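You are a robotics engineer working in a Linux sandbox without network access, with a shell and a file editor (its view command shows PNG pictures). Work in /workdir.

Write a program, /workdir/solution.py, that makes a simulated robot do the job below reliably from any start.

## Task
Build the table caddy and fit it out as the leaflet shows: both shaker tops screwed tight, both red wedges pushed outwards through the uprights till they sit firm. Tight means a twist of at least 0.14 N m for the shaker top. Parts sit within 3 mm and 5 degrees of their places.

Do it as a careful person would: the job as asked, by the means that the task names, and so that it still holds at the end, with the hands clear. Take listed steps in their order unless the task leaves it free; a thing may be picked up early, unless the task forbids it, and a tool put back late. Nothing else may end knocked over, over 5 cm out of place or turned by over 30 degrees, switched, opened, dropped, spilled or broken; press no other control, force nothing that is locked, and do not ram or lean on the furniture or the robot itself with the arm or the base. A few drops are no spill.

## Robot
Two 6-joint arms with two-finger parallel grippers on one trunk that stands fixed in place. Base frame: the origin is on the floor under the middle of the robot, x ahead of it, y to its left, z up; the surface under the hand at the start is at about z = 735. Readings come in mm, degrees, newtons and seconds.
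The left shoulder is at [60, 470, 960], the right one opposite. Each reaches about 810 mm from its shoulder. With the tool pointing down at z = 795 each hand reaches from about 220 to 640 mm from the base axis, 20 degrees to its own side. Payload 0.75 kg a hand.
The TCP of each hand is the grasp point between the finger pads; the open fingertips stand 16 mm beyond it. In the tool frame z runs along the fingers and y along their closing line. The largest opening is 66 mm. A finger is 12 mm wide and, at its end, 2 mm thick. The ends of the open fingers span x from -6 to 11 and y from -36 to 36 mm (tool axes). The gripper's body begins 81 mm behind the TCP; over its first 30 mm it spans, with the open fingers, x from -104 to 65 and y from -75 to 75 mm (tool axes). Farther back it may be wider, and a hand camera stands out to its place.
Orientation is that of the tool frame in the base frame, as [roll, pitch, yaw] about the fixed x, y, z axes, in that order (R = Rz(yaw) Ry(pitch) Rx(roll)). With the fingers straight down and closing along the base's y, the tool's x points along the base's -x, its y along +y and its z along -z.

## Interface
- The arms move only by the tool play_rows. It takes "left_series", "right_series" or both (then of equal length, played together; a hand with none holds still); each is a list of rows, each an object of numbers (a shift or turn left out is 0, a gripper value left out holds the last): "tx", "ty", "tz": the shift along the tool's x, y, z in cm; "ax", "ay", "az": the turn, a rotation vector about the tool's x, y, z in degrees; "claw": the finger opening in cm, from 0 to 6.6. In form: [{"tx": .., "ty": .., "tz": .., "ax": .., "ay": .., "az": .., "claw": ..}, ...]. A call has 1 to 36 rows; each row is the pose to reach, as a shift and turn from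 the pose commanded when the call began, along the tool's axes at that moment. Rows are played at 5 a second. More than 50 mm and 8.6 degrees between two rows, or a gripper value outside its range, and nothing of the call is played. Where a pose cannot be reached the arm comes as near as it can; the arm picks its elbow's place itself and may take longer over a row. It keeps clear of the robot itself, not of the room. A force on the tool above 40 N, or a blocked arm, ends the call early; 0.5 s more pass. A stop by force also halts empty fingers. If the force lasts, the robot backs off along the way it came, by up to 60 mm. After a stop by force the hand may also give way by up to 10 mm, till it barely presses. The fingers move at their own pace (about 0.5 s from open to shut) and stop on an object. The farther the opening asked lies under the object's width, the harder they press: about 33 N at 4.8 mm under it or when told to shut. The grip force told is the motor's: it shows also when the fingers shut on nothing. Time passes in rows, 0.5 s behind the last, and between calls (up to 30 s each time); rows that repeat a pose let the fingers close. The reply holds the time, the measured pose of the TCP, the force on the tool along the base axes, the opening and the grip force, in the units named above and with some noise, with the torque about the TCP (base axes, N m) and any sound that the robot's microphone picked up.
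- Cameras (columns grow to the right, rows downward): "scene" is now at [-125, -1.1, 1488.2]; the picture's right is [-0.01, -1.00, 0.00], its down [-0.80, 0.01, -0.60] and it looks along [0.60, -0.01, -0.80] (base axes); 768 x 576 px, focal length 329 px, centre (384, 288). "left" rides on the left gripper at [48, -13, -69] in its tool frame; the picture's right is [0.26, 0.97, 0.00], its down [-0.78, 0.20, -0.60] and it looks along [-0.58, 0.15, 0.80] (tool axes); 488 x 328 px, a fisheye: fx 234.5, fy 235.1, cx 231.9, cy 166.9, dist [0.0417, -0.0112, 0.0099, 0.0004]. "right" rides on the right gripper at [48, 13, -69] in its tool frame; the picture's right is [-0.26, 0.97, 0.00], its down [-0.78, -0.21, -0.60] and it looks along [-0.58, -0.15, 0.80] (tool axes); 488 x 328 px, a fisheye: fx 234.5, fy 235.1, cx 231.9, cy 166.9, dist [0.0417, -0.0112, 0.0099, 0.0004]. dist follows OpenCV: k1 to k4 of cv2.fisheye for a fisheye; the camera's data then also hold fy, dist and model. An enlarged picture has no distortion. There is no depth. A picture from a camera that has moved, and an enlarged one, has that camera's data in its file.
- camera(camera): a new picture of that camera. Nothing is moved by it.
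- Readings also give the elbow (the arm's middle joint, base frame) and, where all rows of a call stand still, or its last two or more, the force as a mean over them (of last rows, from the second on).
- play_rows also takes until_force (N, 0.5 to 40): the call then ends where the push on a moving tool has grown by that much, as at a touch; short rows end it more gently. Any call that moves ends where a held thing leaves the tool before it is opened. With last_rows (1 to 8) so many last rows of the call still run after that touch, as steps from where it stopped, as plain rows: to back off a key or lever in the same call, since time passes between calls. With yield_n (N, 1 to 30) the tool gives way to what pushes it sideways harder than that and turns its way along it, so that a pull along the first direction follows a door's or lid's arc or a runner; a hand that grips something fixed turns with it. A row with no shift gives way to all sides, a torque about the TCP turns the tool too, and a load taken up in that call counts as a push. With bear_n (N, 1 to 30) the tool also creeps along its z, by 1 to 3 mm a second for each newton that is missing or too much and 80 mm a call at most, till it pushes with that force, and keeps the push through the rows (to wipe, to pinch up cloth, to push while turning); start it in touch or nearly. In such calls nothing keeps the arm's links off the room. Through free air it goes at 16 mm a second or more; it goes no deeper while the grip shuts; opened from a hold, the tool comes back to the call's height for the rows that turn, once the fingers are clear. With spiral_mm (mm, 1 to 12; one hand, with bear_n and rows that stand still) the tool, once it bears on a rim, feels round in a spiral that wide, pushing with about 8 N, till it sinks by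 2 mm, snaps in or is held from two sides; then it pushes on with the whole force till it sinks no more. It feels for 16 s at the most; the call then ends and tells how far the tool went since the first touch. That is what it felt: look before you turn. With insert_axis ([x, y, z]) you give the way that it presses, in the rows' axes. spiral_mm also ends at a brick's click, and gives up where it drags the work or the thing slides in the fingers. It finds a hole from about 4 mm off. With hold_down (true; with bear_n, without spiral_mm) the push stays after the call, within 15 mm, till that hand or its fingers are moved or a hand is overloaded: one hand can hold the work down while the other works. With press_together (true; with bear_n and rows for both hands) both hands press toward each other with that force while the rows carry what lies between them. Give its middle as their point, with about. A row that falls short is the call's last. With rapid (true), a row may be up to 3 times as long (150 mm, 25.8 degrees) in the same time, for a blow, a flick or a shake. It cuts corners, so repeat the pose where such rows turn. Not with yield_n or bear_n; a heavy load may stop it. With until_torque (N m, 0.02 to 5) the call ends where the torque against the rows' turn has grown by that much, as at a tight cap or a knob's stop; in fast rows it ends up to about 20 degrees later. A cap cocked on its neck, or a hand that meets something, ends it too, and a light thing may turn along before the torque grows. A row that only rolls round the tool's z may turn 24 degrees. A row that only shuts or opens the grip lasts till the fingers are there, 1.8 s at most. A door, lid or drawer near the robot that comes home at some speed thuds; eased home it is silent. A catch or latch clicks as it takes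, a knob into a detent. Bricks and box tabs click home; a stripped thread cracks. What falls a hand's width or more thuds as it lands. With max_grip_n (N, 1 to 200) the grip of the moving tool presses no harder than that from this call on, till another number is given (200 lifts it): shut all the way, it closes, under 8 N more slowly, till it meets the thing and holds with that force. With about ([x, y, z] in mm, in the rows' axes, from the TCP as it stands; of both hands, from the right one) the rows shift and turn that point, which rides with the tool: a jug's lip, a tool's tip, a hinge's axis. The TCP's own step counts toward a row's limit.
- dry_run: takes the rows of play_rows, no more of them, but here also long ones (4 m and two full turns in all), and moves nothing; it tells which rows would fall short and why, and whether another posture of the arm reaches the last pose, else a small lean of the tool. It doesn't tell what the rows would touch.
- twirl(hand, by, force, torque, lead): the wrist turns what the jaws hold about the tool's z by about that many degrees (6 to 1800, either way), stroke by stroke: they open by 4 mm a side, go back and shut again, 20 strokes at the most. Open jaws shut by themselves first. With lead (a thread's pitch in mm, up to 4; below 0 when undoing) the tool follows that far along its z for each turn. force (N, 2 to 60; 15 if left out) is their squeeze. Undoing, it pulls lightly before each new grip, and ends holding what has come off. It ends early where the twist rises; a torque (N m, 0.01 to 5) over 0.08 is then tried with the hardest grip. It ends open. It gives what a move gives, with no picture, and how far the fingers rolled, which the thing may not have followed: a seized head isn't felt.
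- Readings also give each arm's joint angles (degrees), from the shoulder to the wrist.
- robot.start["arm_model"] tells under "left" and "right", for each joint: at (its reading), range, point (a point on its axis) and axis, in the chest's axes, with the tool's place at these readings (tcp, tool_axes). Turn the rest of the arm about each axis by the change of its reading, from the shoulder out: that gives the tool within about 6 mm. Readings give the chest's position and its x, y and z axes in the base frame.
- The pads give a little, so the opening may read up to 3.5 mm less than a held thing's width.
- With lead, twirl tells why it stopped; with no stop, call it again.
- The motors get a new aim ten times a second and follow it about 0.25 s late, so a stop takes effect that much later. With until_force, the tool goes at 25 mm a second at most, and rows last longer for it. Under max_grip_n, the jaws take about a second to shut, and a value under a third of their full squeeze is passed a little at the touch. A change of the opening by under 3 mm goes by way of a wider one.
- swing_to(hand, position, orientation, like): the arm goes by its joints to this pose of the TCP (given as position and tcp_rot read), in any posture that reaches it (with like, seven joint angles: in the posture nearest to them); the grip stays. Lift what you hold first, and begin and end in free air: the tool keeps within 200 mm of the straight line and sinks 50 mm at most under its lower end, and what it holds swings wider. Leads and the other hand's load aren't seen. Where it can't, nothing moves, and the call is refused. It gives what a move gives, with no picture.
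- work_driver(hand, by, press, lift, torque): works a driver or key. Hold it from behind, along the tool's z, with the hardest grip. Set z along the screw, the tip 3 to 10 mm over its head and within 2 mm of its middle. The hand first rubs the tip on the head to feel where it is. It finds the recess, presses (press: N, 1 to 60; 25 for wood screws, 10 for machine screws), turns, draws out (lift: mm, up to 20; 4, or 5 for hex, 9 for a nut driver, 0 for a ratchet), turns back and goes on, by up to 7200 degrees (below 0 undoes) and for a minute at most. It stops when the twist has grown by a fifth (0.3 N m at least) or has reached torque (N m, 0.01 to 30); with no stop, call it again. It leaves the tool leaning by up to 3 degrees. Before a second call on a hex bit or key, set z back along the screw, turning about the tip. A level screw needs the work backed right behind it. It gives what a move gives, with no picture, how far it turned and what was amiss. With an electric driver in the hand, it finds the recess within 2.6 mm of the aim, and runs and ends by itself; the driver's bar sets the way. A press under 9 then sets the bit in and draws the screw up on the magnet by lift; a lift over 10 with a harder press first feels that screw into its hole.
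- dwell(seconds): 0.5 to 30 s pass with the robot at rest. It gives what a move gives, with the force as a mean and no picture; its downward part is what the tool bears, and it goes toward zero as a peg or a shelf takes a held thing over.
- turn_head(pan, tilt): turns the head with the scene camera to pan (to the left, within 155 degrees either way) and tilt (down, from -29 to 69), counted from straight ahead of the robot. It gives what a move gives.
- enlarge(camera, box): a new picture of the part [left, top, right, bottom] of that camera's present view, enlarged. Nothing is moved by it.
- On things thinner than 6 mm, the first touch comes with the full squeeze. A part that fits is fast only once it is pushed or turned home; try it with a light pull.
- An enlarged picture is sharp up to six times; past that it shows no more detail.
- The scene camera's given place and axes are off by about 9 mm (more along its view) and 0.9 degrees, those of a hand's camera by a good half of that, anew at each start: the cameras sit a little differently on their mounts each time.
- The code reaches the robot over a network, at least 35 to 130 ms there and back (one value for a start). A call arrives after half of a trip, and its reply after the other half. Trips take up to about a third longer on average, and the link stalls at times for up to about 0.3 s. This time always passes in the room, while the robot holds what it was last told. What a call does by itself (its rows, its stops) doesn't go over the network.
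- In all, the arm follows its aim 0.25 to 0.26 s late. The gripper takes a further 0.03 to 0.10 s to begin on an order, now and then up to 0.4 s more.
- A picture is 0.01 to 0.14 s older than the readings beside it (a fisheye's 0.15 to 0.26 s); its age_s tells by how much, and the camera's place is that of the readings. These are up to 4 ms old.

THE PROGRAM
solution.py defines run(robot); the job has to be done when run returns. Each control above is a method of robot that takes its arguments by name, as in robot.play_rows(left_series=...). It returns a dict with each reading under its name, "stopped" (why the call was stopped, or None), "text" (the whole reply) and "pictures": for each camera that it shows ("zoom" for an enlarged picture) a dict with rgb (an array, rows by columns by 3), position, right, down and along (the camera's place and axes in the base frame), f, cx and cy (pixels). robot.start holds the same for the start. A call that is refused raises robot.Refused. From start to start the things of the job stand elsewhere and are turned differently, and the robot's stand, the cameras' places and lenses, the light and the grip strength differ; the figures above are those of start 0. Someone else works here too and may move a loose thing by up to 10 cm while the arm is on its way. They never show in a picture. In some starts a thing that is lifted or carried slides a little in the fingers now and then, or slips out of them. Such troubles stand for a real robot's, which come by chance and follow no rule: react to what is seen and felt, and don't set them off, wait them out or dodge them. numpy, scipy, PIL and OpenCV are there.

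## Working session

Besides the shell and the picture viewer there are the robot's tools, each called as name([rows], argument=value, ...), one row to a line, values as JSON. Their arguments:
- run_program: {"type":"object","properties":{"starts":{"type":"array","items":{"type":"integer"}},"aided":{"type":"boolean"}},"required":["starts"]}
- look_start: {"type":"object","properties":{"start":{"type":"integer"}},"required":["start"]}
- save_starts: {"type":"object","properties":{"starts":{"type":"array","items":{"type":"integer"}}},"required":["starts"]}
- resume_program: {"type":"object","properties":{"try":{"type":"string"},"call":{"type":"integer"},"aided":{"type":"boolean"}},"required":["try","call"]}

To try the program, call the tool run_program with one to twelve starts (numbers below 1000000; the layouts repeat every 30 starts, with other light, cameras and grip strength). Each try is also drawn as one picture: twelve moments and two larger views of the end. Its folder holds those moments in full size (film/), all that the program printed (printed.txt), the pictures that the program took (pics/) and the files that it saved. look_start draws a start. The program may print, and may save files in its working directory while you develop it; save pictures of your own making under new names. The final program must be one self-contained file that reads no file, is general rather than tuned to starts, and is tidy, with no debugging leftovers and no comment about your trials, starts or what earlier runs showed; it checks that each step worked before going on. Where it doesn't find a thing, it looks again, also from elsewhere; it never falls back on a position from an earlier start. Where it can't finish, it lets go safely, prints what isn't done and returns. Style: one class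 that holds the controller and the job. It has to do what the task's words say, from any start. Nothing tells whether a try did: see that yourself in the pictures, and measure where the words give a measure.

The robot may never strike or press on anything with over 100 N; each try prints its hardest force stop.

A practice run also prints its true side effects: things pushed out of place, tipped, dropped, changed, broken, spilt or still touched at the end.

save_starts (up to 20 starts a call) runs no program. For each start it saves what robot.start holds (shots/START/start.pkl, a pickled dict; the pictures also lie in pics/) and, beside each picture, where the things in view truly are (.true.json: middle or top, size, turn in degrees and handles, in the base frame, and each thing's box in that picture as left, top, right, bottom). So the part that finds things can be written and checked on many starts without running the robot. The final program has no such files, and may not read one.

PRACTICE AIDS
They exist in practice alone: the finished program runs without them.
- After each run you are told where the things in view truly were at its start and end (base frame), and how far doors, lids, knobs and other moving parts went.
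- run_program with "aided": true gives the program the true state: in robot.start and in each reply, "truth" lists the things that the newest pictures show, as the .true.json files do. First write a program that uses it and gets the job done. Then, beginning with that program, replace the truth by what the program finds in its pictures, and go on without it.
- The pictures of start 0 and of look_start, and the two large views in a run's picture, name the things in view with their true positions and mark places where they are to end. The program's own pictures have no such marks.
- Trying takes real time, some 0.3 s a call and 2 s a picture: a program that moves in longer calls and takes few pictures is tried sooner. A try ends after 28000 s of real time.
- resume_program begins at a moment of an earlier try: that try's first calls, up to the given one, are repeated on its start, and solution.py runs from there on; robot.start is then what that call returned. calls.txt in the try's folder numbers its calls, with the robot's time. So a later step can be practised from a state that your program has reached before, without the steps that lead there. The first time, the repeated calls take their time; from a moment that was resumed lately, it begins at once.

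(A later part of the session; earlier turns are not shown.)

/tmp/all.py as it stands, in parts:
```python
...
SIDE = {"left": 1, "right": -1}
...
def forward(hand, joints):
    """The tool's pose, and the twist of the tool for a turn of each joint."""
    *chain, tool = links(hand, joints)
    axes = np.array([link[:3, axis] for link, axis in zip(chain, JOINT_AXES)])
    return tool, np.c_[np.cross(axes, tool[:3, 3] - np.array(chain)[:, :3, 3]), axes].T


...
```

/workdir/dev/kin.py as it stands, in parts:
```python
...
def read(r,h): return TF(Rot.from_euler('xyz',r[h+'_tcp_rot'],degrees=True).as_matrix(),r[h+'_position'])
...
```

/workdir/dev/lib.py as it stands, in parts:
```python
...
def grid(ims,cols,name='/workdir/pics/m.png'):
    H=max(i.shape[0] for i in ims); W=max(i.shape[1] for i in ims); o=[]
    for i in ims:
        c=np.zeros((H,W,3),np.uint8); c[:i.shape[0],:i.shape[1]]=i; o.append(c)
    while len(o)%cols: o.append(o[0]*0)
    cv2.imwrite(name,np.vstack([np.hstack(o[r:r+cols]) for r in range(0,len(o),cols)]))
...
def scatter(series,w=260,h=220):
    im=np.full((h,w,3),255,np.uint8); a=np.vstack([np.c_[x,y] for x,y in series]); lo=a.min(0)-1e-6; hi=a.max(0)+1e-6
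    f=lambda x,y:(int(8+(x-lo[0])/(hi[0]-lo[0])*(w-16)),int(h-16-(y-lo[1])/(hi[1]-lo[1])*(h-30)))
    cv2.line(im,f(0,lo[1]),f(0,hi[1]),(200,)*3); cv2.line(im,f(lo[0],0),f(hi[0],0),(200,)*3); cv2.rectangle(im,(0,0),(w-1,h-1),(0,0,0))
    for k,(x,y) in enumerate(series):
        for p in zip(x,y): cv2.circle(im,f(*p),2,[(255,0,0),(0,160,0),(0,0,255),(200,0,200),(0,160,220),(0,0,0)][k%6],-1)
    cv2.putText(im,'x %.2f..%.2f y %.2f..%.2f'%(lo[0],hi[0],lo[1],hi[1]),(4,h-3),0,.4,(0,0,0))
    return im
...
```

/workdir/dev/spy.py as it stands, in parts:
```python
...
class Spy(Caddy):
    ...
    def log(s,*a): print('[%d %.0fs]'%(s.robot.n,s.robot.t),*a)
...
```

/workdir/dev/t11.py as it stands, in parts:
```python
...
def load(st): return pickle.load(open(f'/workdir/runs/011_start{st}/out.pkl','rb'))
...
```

```bash
cd /workdir && cat > dev/t14.py <<'E'
exec(open('/workdir/dev/lib.py').read())
ims=[]
for run in ('014_start7','014_start0'):
  L=pickle.load(open(f'runs/{run}/log.pkl','rb'))['servo']+(pickle.load(open(f'runs/015_start7/log.pkl','rb'))['servo'] if '7' in run[5:] else [])
  for h in SIDE:
    E=[e for e in L if e['h']==h]
    lag=np.degrees([e['path'][-1]+e['push'][e['way'],np.arange(6)]-e['q'] for e in E]); way=np.array([e['way'] for e in E])
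    tau=np.array([-forward(h,e['q'])[1].T@np.r_[np.array(e['F'])/1000,e['T']] for e in E])
    print(run,h,'C',np.array([np.polyfit(tau[:,j],lag[:,j],1)[0] for j in range(6)]),'fric',np.array([(np.median(tau[way[:,j]==1,j])-np.median(tau[way[:,j]==0,j]))/2 for j in range(6)]),'band',np.array([(np.median(lag[way[:,j]==1,j])-np.median(lag[way[:,j]==0,j]))/2 for j in range(6)]))
    if h=='right':
      for j in range(6): ims.append(scatter([(tau[way[:,j]==w,j],lag[way[:,j]==w,j]) for w in (0,1)]))
grid(ims,6)
E
python3 dev/t14.py
```

```text
014_start7 left C [0.02 0.39 0.17 0.28 0.03 2.51] fric [-0.    0.53  0.83 -0.02  0.32 -0.  ] band [0.13 0.81 0.32 0.12 0.21 0.19]
014_start7 right C [ 0.04  0.3   0.23  0.21 -0.02  1.13] fric [ 0.06  0.72  0.92  0.01 -0.17 -0.  ] band [0.11 0.8  0.36 0.05 0.17 0.08]
014_start0 left C [ 0.03  0.23  0.15  0.37  0.01 -0.81] fric [ 0.05  0.2   1.22 -0.02  0.01 -0.01] band [0.14 0.77 0.38 0.05 0.15 0.17]
014_start0 right C [0.05 0.33 0.13 0.6  0.01 2.44] fric [ 0.1   0.36  1.14  0.03 -0.4  -0.  ] band [0.12 0.77 0.28 0.11 0.23 0.13]
```

View /workdir/pics/m.png

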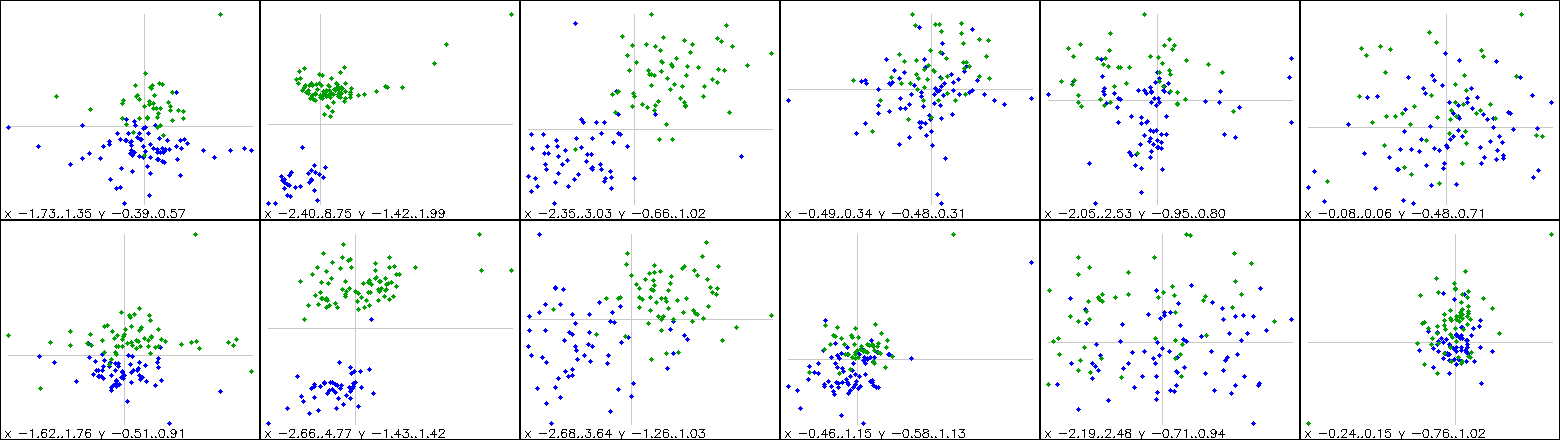

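```bash
cd /workdir && ls . src dev runs && wc -l src/*.py
```

```text
.:
build.py
dev
mont.py
pics
runs
shots
show.sh
solution.py
src
start0
tab.py
tab.txt

dev:
cams.pkl
e2.py
e3.py
e4.py
e5.py
fake.py
kin.pkl
kin.py
lib.py
m1.py
m2.py
m3.py
m4.py
spy.py
t1.py
t10.py
t11.py
t12.py
t13.py
t14.py
t15.py
t16.py
t17.py
t18.py
t2.py
t3.py
t4.py
t5.py
t6.py
t7.py
t8.py
t9.py

runs:
002_start1
004_start1
005_start4
006_start4
007_start4
008_start10
008_start2
008_start9
009_start9
010_start9
011_start0
011_start14
011_start18
011_start2
011_start27
011_start7
012_start0
012_start7
013_start7
014_start0
014_start7
014_start9
015_start7

src:
a_geom.py
b_shapes.py
c_vision.py
d_arm.py
e_parts.py
f_find.py
g_control.py
h_handle.py
   95 src/a_geom.py
  226 src/b_shapes.py
  293 src/c_vision.py
  190 src/d_arm.py
   70 src/e_parts.py
  124 src/f_find.py
  460 src/g_control.py
  237 src/h_handle.py
 1695 total
```

```bash
cd /workdir && cat src/a_geom.py src/b_shapes.py src/e_parts.py
```

```text
"""Builds the table caddy of the leaflet and fits it out.

Parts are found and followed by fitting their edges to enlarged pictures. The
same fits calibrate the cameras and the arms while the job goes on. Lengths are
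in mm, poses are 4 x 4 matrices in a frame in which the table top is level.
"""
import heapq
import itertools
from types import SimpleNamespace as Record

import cv2
import numpy as np
from scipy.spatial import ConvexHull
from scipy.spatial.transform import Rotation

TABLE = 735.0
X, Y, Z = np.eye(3)
POST, SQUARE_PITCH, SQUARE_ROW, ROUND_PITCH, ROUND_ROW = 108, 46, 57, 66, -56


# ---------------------------------------------------------------- poses

def norm(v):
    return np.linalg.norm(v, axis=-1)


def unit(v):
    v = np.asarray(v, float)
    return v / (norm(v)[..., None] + 1e-12)


def rotation(vector):
    return cv2.Rodrigues(np.asarray(vector, float))[0]


def rotation_vector(matrix):
    return Rotation.from_matrix(matrix[..., :3, :3]).as_rotvec()


def pose(matrix=np.eye(3), place=(0, 0, 0)):
    result = np.eye(4)
    result[:3, :3] = matrix[:3, :3]
    result[:3, 3] = place
    return result


def shift(*vector):
    return pose(place=np.ravel(vector))


def turn(axis, degrees):
    return pose(rotation(np.asarray(axis) * np.radians(degrees)))


def inverse(p):
    return pose(p[:3, :3].T, -p[:3, :3].T @ p[:3, 3])


def apply(p, points):
    return np.asarray(points) @ p[:3, :3].T + p[:3, 3]


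def local(p, points):
    return (np.asarray(points) - p[:3, 3]) @ p[:3, :3]


def skew(v):
    return np.array([[0, -v[2], v[1]], [v[2], 0, -v[0]], [-v[1], v[0], 0]])


def twisted(p, twist, pivot=None):
    """The pose shifted by twist[:3] and turned by twist[3:] about the pivot."""
    pivot = p[:3, 3] if pivot is None else pivot
    spin = rotation(twist[3:])
    return pose(spin @ p[:3, :3], pivot + spin @ (p[:3, 3] - pivot) + twist[:3])


def twist_between(start, end):
    return np.r_[end[:3, 3] - start[:3, 3], rotation_vector(end[:3, :3] @ start[:3, :3].T)]


def gap(start, end):
    """Distance and angle in degrees between two poses."""
    twist = twist_between(start, end)
    return norm(twist[:3]), np.degrees(norm(twist[3:]))


def heading(p):
    return np.degrees(np.arctan2(p[1, 0], p[0, 0]))


def lean(p):
    return np.degrees(np.arccos(np.clip(p[2, 2], -1, 1)))


# ---------------------------------------------------------------- shapes

def new_shape():
    """Cameras see its edges and barrels; convex pieces, added or cut out, hide; solids collide."""
    return Record(edges=np.zeros((0, 7)), barrels=[], pieces=[], hulls=[], solids=np.zeros((0, 7)))


def rectangle(length, width, z, x=0.0, y=0.0):
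    return np.array([[x + a * length / 2, y + b * width / 2, z] for a, b in ((1, 1), (-1, 1), (-1, -1), (1, -1))])


def circle(radius, z, x=0.0, y=0.0, sides=40):
    angles = np.arange(sides) * 2 * np.pi / sides
    return np.c_[x + radius * np.cos(angles), y + radius * np.sin(angles), np.full(sides, z)]


def rounded(length, width, radius, z):
    middles = rectangle(length - 2 * radius, width - 2 * radius, z)
    return np.array([middle + radius * np.array([np.cos(a), np.sin(a), 0]) for k, middle in enumerate(middles)
                     for a in (k + np.linspace(0, 1, 5)) * np.pi / 2])


def add_line(shape, points, step, weight=1.0, closed=True):
    points = np.asarray(points, float)
    for start, end in zip(points, np.roll(points, -1, 0) if closed else points[1:]):
        length = norm(end - start)
        count = max(1, int(length / step + 0.5))
        if length > 0.8:
            places = start + np.outer((np.arange(count) + 0.5) / count, end - start)
            shape.edges = np.vstack([shape.edges, np.c_[places, np.tile([*unit(end - start), weight], (count, 1))]])


def add_piece(shape, sign, *rings):
    hull = ConvexHull(np.vstack(rings))
    shape.pieces.append((sign, np.unique(hull.equations.round(6), axis=0)))
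    if sign > 0:
        shape.hulls.append(hull.points[hull.vertices])
        shape.corners = np.vstack(shape.hulls)
        shape.centre = (shape.corners.min(0) + shape.corners.max(0)) / 2
        shape.half = shape.corners.max(0) - shape.centre
        shape.radius = norm(shape.corners - shape.centre).max()


def add_hole(shape, ring, thickness, bevel, step=2.5):
    """A hole through a board, bevelled at both ends; ring(wider, z) gives its outline."""
    rings = [ring(bevel, 0), ring(0, bevel), ring(0, thickness - bevel), ring(bevel, thickness)]
    for points, weight in zip(rings, (0.6, 0.7, 1.0, 0.6)):
        add_line(shape, points, step, weight)
    for lower, upper in zip(rings, rings[1:]):
        add_piece(shape, -1, lower, upper)


def add_slot(shape, length, width, x, y, thickness, bevel):
    add_hole(shape, lambda more, z: rectangle(length + 2 * more, width + 2 * more, z, x, y), thickness, bevel)


def add_bore(shape, radius, x, y, thickness, bevel):
    add_hole(shape, lambda more, z: circle(radius + more, z, x, y), thickness, bevel, 9)


def add_solid(shape, x, y, z, rounding=0.0):
    """A box between the given limits, with its upright edges rounded."""
    limits = np.array([x, y, z], float)
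    shape.solids = np.vstack([shape.solids, [*limits.mean(1), *np.ptp(limits, axis=1) / 2, rounding]])


def add_prism(shape, first, second, step):
    add_line(shape, first, step)
    add_line(shape, second, step)
    for ends in zip(first, second):
        add_line(shape, ends, step, closed=False)


def block_shape(*blocks):
    shape = new_shape()
    for limits in blocks:
        add_piece(shape, 1, list(itertools.product(*limits)))
        add_solid(shape, *limits)
    return shape


def board_shape(length, width, thickness, slot, bevel):
    shape = new_shape()
    bottom, top = (rounded(length - 0.15, width - 0.15, 8, z) for z in (0.3, thickness - 0.3))
    add_line(shape, bottom, 5)
    add_line(shape, top, 5)
    add_piece(shape, 1, bottom, top, *[rounded(length - 8, width - 8, 8, z) for z in (0, thickness)])
    for x in (-POST, POST):
        add_slot(shape, *slot, x, 0, thickness, bevel)
    return shape


def turned_shape(rings, barrel, *profiles):
    """A round part: its visible rings and the profiles of its pieces, as (radius, height)."""
    shape = new_shape()
    shape.barrels.append(barrel)
    for radius, z in rings:
        add_line(shape, circle(radius, z, sides=48), 9)
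    for profile in profiles:
        add_piece(shape, 1, *[circle(radius, z, sides=24) for radius, z in profile])
        radius = max(radius for radius, _ in profile)
        add_solid(shape, (-radius, radius), (-radius, radius), (profile[0][1], profile[-1][1]), radius)
    return shape


def base_shape():
    shape = board_shape(256, 200, 16, (12.4, 30.4), 1.37)
    add_solid(shape, (-101.8, 101.8), (-100, 100), (0, 16))
    for side in (-1, 1):
        add_solid(shape, (-128, 128), (15.2 * side, 100 * side), (0, 16))
        add_solid(shape, (114.2 * side, 128 * side), (-16, 16), (0, 16))
    return shape


def plate_shape():
    shape = board_shape(256, 200, 8, (13.2, 35.2), 1.14)
    add_bore(shape, 16.9, 0, ROUND_ROW, 8, 1.14)
    add_solid(shape, (-128, 128), (-100, 24.6), (0, 8))
    add_solid(shape, (-128, 128), (89.4, 100), (0, 8))
    add_solid(shape, (-13.6, 13.6), (24, 90), (0, 8))
    for side in (-1, 1):
        add_slot(shape, 64.8, 64.8, SQUARE_PITCH * side, SQUARE_ROW, 8, 1.14)
        add_bore(shape, 21.9, ROUND_PITCH * side, ROUND_ROW, 8, 1.14)
        add_solid(shape, (78.4 * side, 128 * side), (24, 90), (0, 8))
    return shape


def bar_shape():
    shape = board_shape(270, 36, 14, (13.15, 25), 1.47)
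    add_solid(shape, (-135, 135), (-18, 18), (0, 14))
    return shape


def upright_shape():
    def face(half, x):
        return np.array([(x, y, z) for y, z in half] + [(x, -y, z) for y, z in half[::-1]])

    shape = new_shape()
    steps = [[(13.4, 0), (14.9, 1.5), (14.9, 15)], [(21.9, 15), (21.9, 44.8)],
             [(16.9, 44.8), (16.9, 183.6), (15.5, 185)], [(11.9, 185), (11.9, 224.9), (8.9, 227.9)]]
    side, slot = sum(steps, []), [(5.55, 198.2), (5.55, 212.3)]
    for half in (side, slot):
        add_prism(shape, face(half, -5.72), face(half, 5.72), 3)
    for half in steps + [slot]:
        add_piece(shape, -1 if half is slot else 1, face(half, -5.72), face(half, 5.72))
    for half in steps:
        add_solid(shape, (-5.8, 5.8), (-half[1][0], half[1][0]), (half[0][1], half[-1][1]))
    return shape


def holder_shape():
    def half(z):
        return 28.6 + 6.08 * z / 118

    def square(z, inset=0.0):
        return rectangle(2 * (half(z) - inset), 2 * (half(z) - inset), z)

    def add(points, step, weight=1.0, inset=0.0):
        for angle in range(0, 360, 90):
            add_line(shape, apply(turn(Z, angle), [(half(z) - inset, y, z) for y, z in points]), step, weight, False)

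    shape = new_shape()
    add([(half(0), 0), (half(118), 118)], 4)
    add([(-half(0), 0), (-15.9, 0), (-12.4, 8.9), (12.4, 8.9), (15.9, 0), (half(0), 0)], 3)
    for z in (24, 26.5, 40, 42.5, 76, 78.5, 92, 94.5):
        add([(-half(z), z), (half(z), z)], 9, 0.6)
    for inset in (0, 5.1):
        add([(inset - half(118), 118.2), (-17, 112), (17, 112), (half(118) - inset, 118.2)], 3, inset=inset)
    add_piece(shape, 1, square(0), square(112))
    add_piece(shape, -1, square(14, 5.1), square(112, 5.1))
    add_solid(shape, (-30.6, 30.6), (-30.6, 30.6), (0, 65))
    for side in (-1, 1):
        add_solid(shape, (28.6 * side, 33.9 * side), (-34, 34), (65, 113))
        add_solid(shape, (-34, 34), (28.6 * side, 33.9 * side), (65, 113))
    return shape


def wedge_shape():
    shape = new_shape()
    sections = [np.array([(x, half, 0), (x, half, z), (x, -half, z), (x, -half, 0)])
                for x, half, z in ((-27.85, 4.9, 16.5), (24, 4.9, 9), (27.85, 3, 8.5))]
    add_line(shape, sections[0], 1.5)
    add_line(shape, sections[-1], 1.5)
    for line in zip(*sections):
        add_line(shape, line, 2, closed=False)
    add_piece(shape, 1, *sections)
    add_solid(shape, (-28, 0), (-5, 5), (0, 16))
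    add_solid(shape, (0, 28), (-5, 5), (0, 12))
    return shape


def slab_shape(length, width, bottom, top, step):
    """A block of which only the outline of the top is looked for."""
    shape = block_shape([(-length / 2, length / 2), (-width / 2, width / 2), (bottom, top)])
    add_line(shape, rectangle(length, width, top), step)
    return shape


def rack_shape():
    shape = block_shape([(-70, 70), (-35, 35), (0, 18)])
    add_prism(shape, rectangle(139.8, 69.8, 0), rectangle(139.8, 69.8, 17.8), 4)
    return shape


def finger_shape(side):
    """A finger of the shut gripper, in the tool's frame."""
    def at(corners, thickness=None):
        return [(x, side * (7.48 * (16 - z) / 71 + x / 80 - 0.15 + (thickness(z) if thickness else 0)), z)
                for x, z in corners]

    def tapering(z):
        return min(1.14 + 0.37 * (15.44 - z), 24)

    shape = new_shape()
    front, tip, heel, back = (18.13, -35), (8.63, 15.44), (-1.3, 15.2), (-24.9, -50)
    window = [(-15.06, -50), (2.26, -1.81), (9.52, -40)]
    add_line(shape, at([front, tip, heel, back]), 1.5, closed=False)
    add_line(shape, at(window), 1.5, 0.7, closed=False)
    add_line(shape, at([front, tip], tapering), 1.5, closed=False)
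    for corners in ([tip, front, window[2], window[1]], [heel, back, window[0], window[1]], [tip, heel, window[1]],
                    [(10, -40), front, (33, -48), (33, -58), (27, -80), (10, -80)],
                    [back, (20, -54), (20, -80), (-25, -80)]):
        add_piece(shape, 1, at(corners), at(corners, tapering))
    return shape


# ---------------------------------------------------------------- parts

def resting(shape, up):
    """The pose in which a shape lies on the plane z = 0, over the origin, with that side up."""
    up = unit(up)
    across = unit(np.cross(up, X if abs(up[0]) < 0.9 else Z))
    lying = pose(np.array([np.cross(across, up), across, up]))
    return shift(*-apply(lying, shape.centre)[:2], -apply(lying, shape.corners)[:, 2].min()) @ lying


def pinch(point, axis, width, play=9.0, cost=0.0):
    """Grasps round one closing line: the tool's pose on the part, the width and the opening."""
    axis = unit(axis)
    across = unit(np.cross(axis, -Z))
    upright = pose(np.c_[across, axis, np.cross(across, axis)], point)
    return [(upright @ turn(Z, flip) @ turn(Y, tilt) @ shift(-FINGERTIP), width,
             min(width + 2 * play, FULL_OPENING), cost) for flip in (0, 180) for tilt in range(-180, 180, 10)]


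def new_kind(name, shape, colour, ups, symmetry, pinches=(), stand_off=55.0):
    """colour: the middle and spread of its log(red / green) and log(green / blue), less the table's."""
    kind = Record(name=name, shape=shape, colour=np.array(colour), symmetry=symmetry, stand_off=stand_off,
                  rests=[resting(shape, up) for up in ups],
                  turns=np.array([turn(Z, 360 * k / symmetry) for k in range(symmetry)]))
    points = surface_points(shape)
    kind.beads = np.c_[points, np.zeros(len(points))]
    if pinches:
        kind.grasps, kind.widths, kind.openings, kind.costs = map(np.array, zip(*sum(pinches, [])))
    return kind


BASE = new_kind("base", base_shape(), [(0.22, 0.38), (0.09, 0.13)], [Z], 2, [pinch((121.1, 0, 10), X, 13.8, 3.5)], 45)
PLATE = new_kind("pierced plate", plate_shape(), [(0.04, 0.125), (0.05, 0.07)], [Z], 1,
                 [pinch((0, 38, 6), X, 27.2), pinch((0, 46, 6), X, 27.2, cost=1), pinch((0, 42, 8), X, 27.2, cost=3)])
BAR = new_kind("handle bar", bar_shape(), [(0.21, 0.37), (0.09, 0.13)], [Z, Y], 2,
               [pinch((0, 0, 10), Y, 36), pinch((40, 0, 10), Y, 36, cost=2), pinch((124.8, 0, 10), X, 20.4, 4, 5)])
UPRIGHT = new_kind("upright", upright_shape(), [(0.42, 0.38), (0.13, 0.14)], [X], 2,
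                   [pinch((0, 0, 180), X, 11.6), pinch((0, 0, 150), X, 11.6), pinch((0, 0, 170), Y, 34, cost=3),
                    pinch((0, 0, 130), Y, 34, cost=3), pinch((0, 0, 210), Y, 24, cost=5)], 85)
HOLDER = new_kind("holder", holder_shape(), [(0.85, 0.13), (0.45, 0.17)], [Z, (1, 0, 0.05), -Z], 4,
                  [pinch((31.1, 0, 98), (1, 0, -0.05), 5.1), pinch((0, 0, 18), X, 59, cost=8)])
SHAKER = new_kind("shaker", turned_shape([(21, 1.4), (21, 63), (15.83, 74), (13.86, 74)], (21, 1, 62),
                                         [(20, 0), (21, 1.4), (21, 63)], [(17, 63), (17, 71), (15.8, 74)]),
                  [(0.12, 0.22), (0.08, 0.11)], [Z, X, -Z], 24,
                  [pinch((0, 0, 55), X, 42), pinch((0, 0, 20), X, 42, cost=3)], 60)
POT = new_kind("toothpick pot", turned_shape([(16, 1.4), (16, 61), (12.83, 62)], (16, 1, 61),
                                             [(15, 0), (16, 1.4), (16, 61), (15, 62)]),
               [(-0.11, 0.56), (0.12, 0.27)], [Z, X, -Z], 24,
               [pinch((0, 0, 51), X, 32), pinch((0, 0, 16), X, 32, cost=3)])
TOP = new_kind("shaker top", turned_shape([(21, 0), (21, 12.35), (18.1, 15.55)], (21, 0, 13),
                                          [(21, 0), (21, 12.35), (18.1, 15.55)]),
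               [(0.33, 0.23), (0.09, 0.12)], [Z, X, -Z], 24, [pinch((0, 0, 9), X, 42), pinch((0, 0, 6), X, 42, cost=3)])
WEDGE = new_kind("wedge", wedge_shape(), [(0.76, 0.19), (0.26, 0.15)], [Z, Y, -Y, (-0.145, 0, -1)], 1,
                 [pinch((-18, 0, 10), Y, 10), pinch((-18, 0, 12), Y, 10, 4, 3), pinch((10, 0, 9.5), Y, 10, 4, 4),
                  pinch((0, 0, 9.5), X, 56, cost=4)])
RACK = new_kind("rack", rack_shape(), [(0.12, 0.24), (0.07, 0.1)], [Z], 2)
BENCH = new_kind("table", slab_shape(720, 1299, -32, 0, 8), [(0, 0), (0.06, 0.06)], [Z], 2)
BATTENS = block_shape([(-128, 128), (-100, 100), (-16, -8)])
BACK_OF_TABLE = block_shape([(170, 400), (-650, 650), (115, 290)], [(210, 400), (-650, 650), (0, 115)])
RACK_SOCKETS = [shift(x, 0, 3) for x in (-40, 40)]

# The leaflet's steps: the part, its place on the base, and the heights above that at which it enters a hole.
STEPS = [Record(kind=kind, seat=shift(x * side, y, z) @ turn(Z, 90 - 90 * side), entries=entries)
         for kind, x, y, z, entries in ((UPRIGHT, POST, 0, 1, [15]), (PLATE, 0, 0, 46, [183, 140]),
                                        (HOLDER, SQUARE_PITCH, SQUARE_ROW, 16, [38]), (POT, 0, ROUND_ROW, 16, [38]),
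                                        (SHAKER, ROUND_PITCH, ROUND_ROW, 16, [38]), (TOP, ROUND_PITCH, ROUND_ROW, 79, [11]),
                                        (BAR, 0, 0, 186, [43]), (WEDGE, 105.5, 0, 200, [0]))
         for side in ((-1, 1) if x else (1,))]
```

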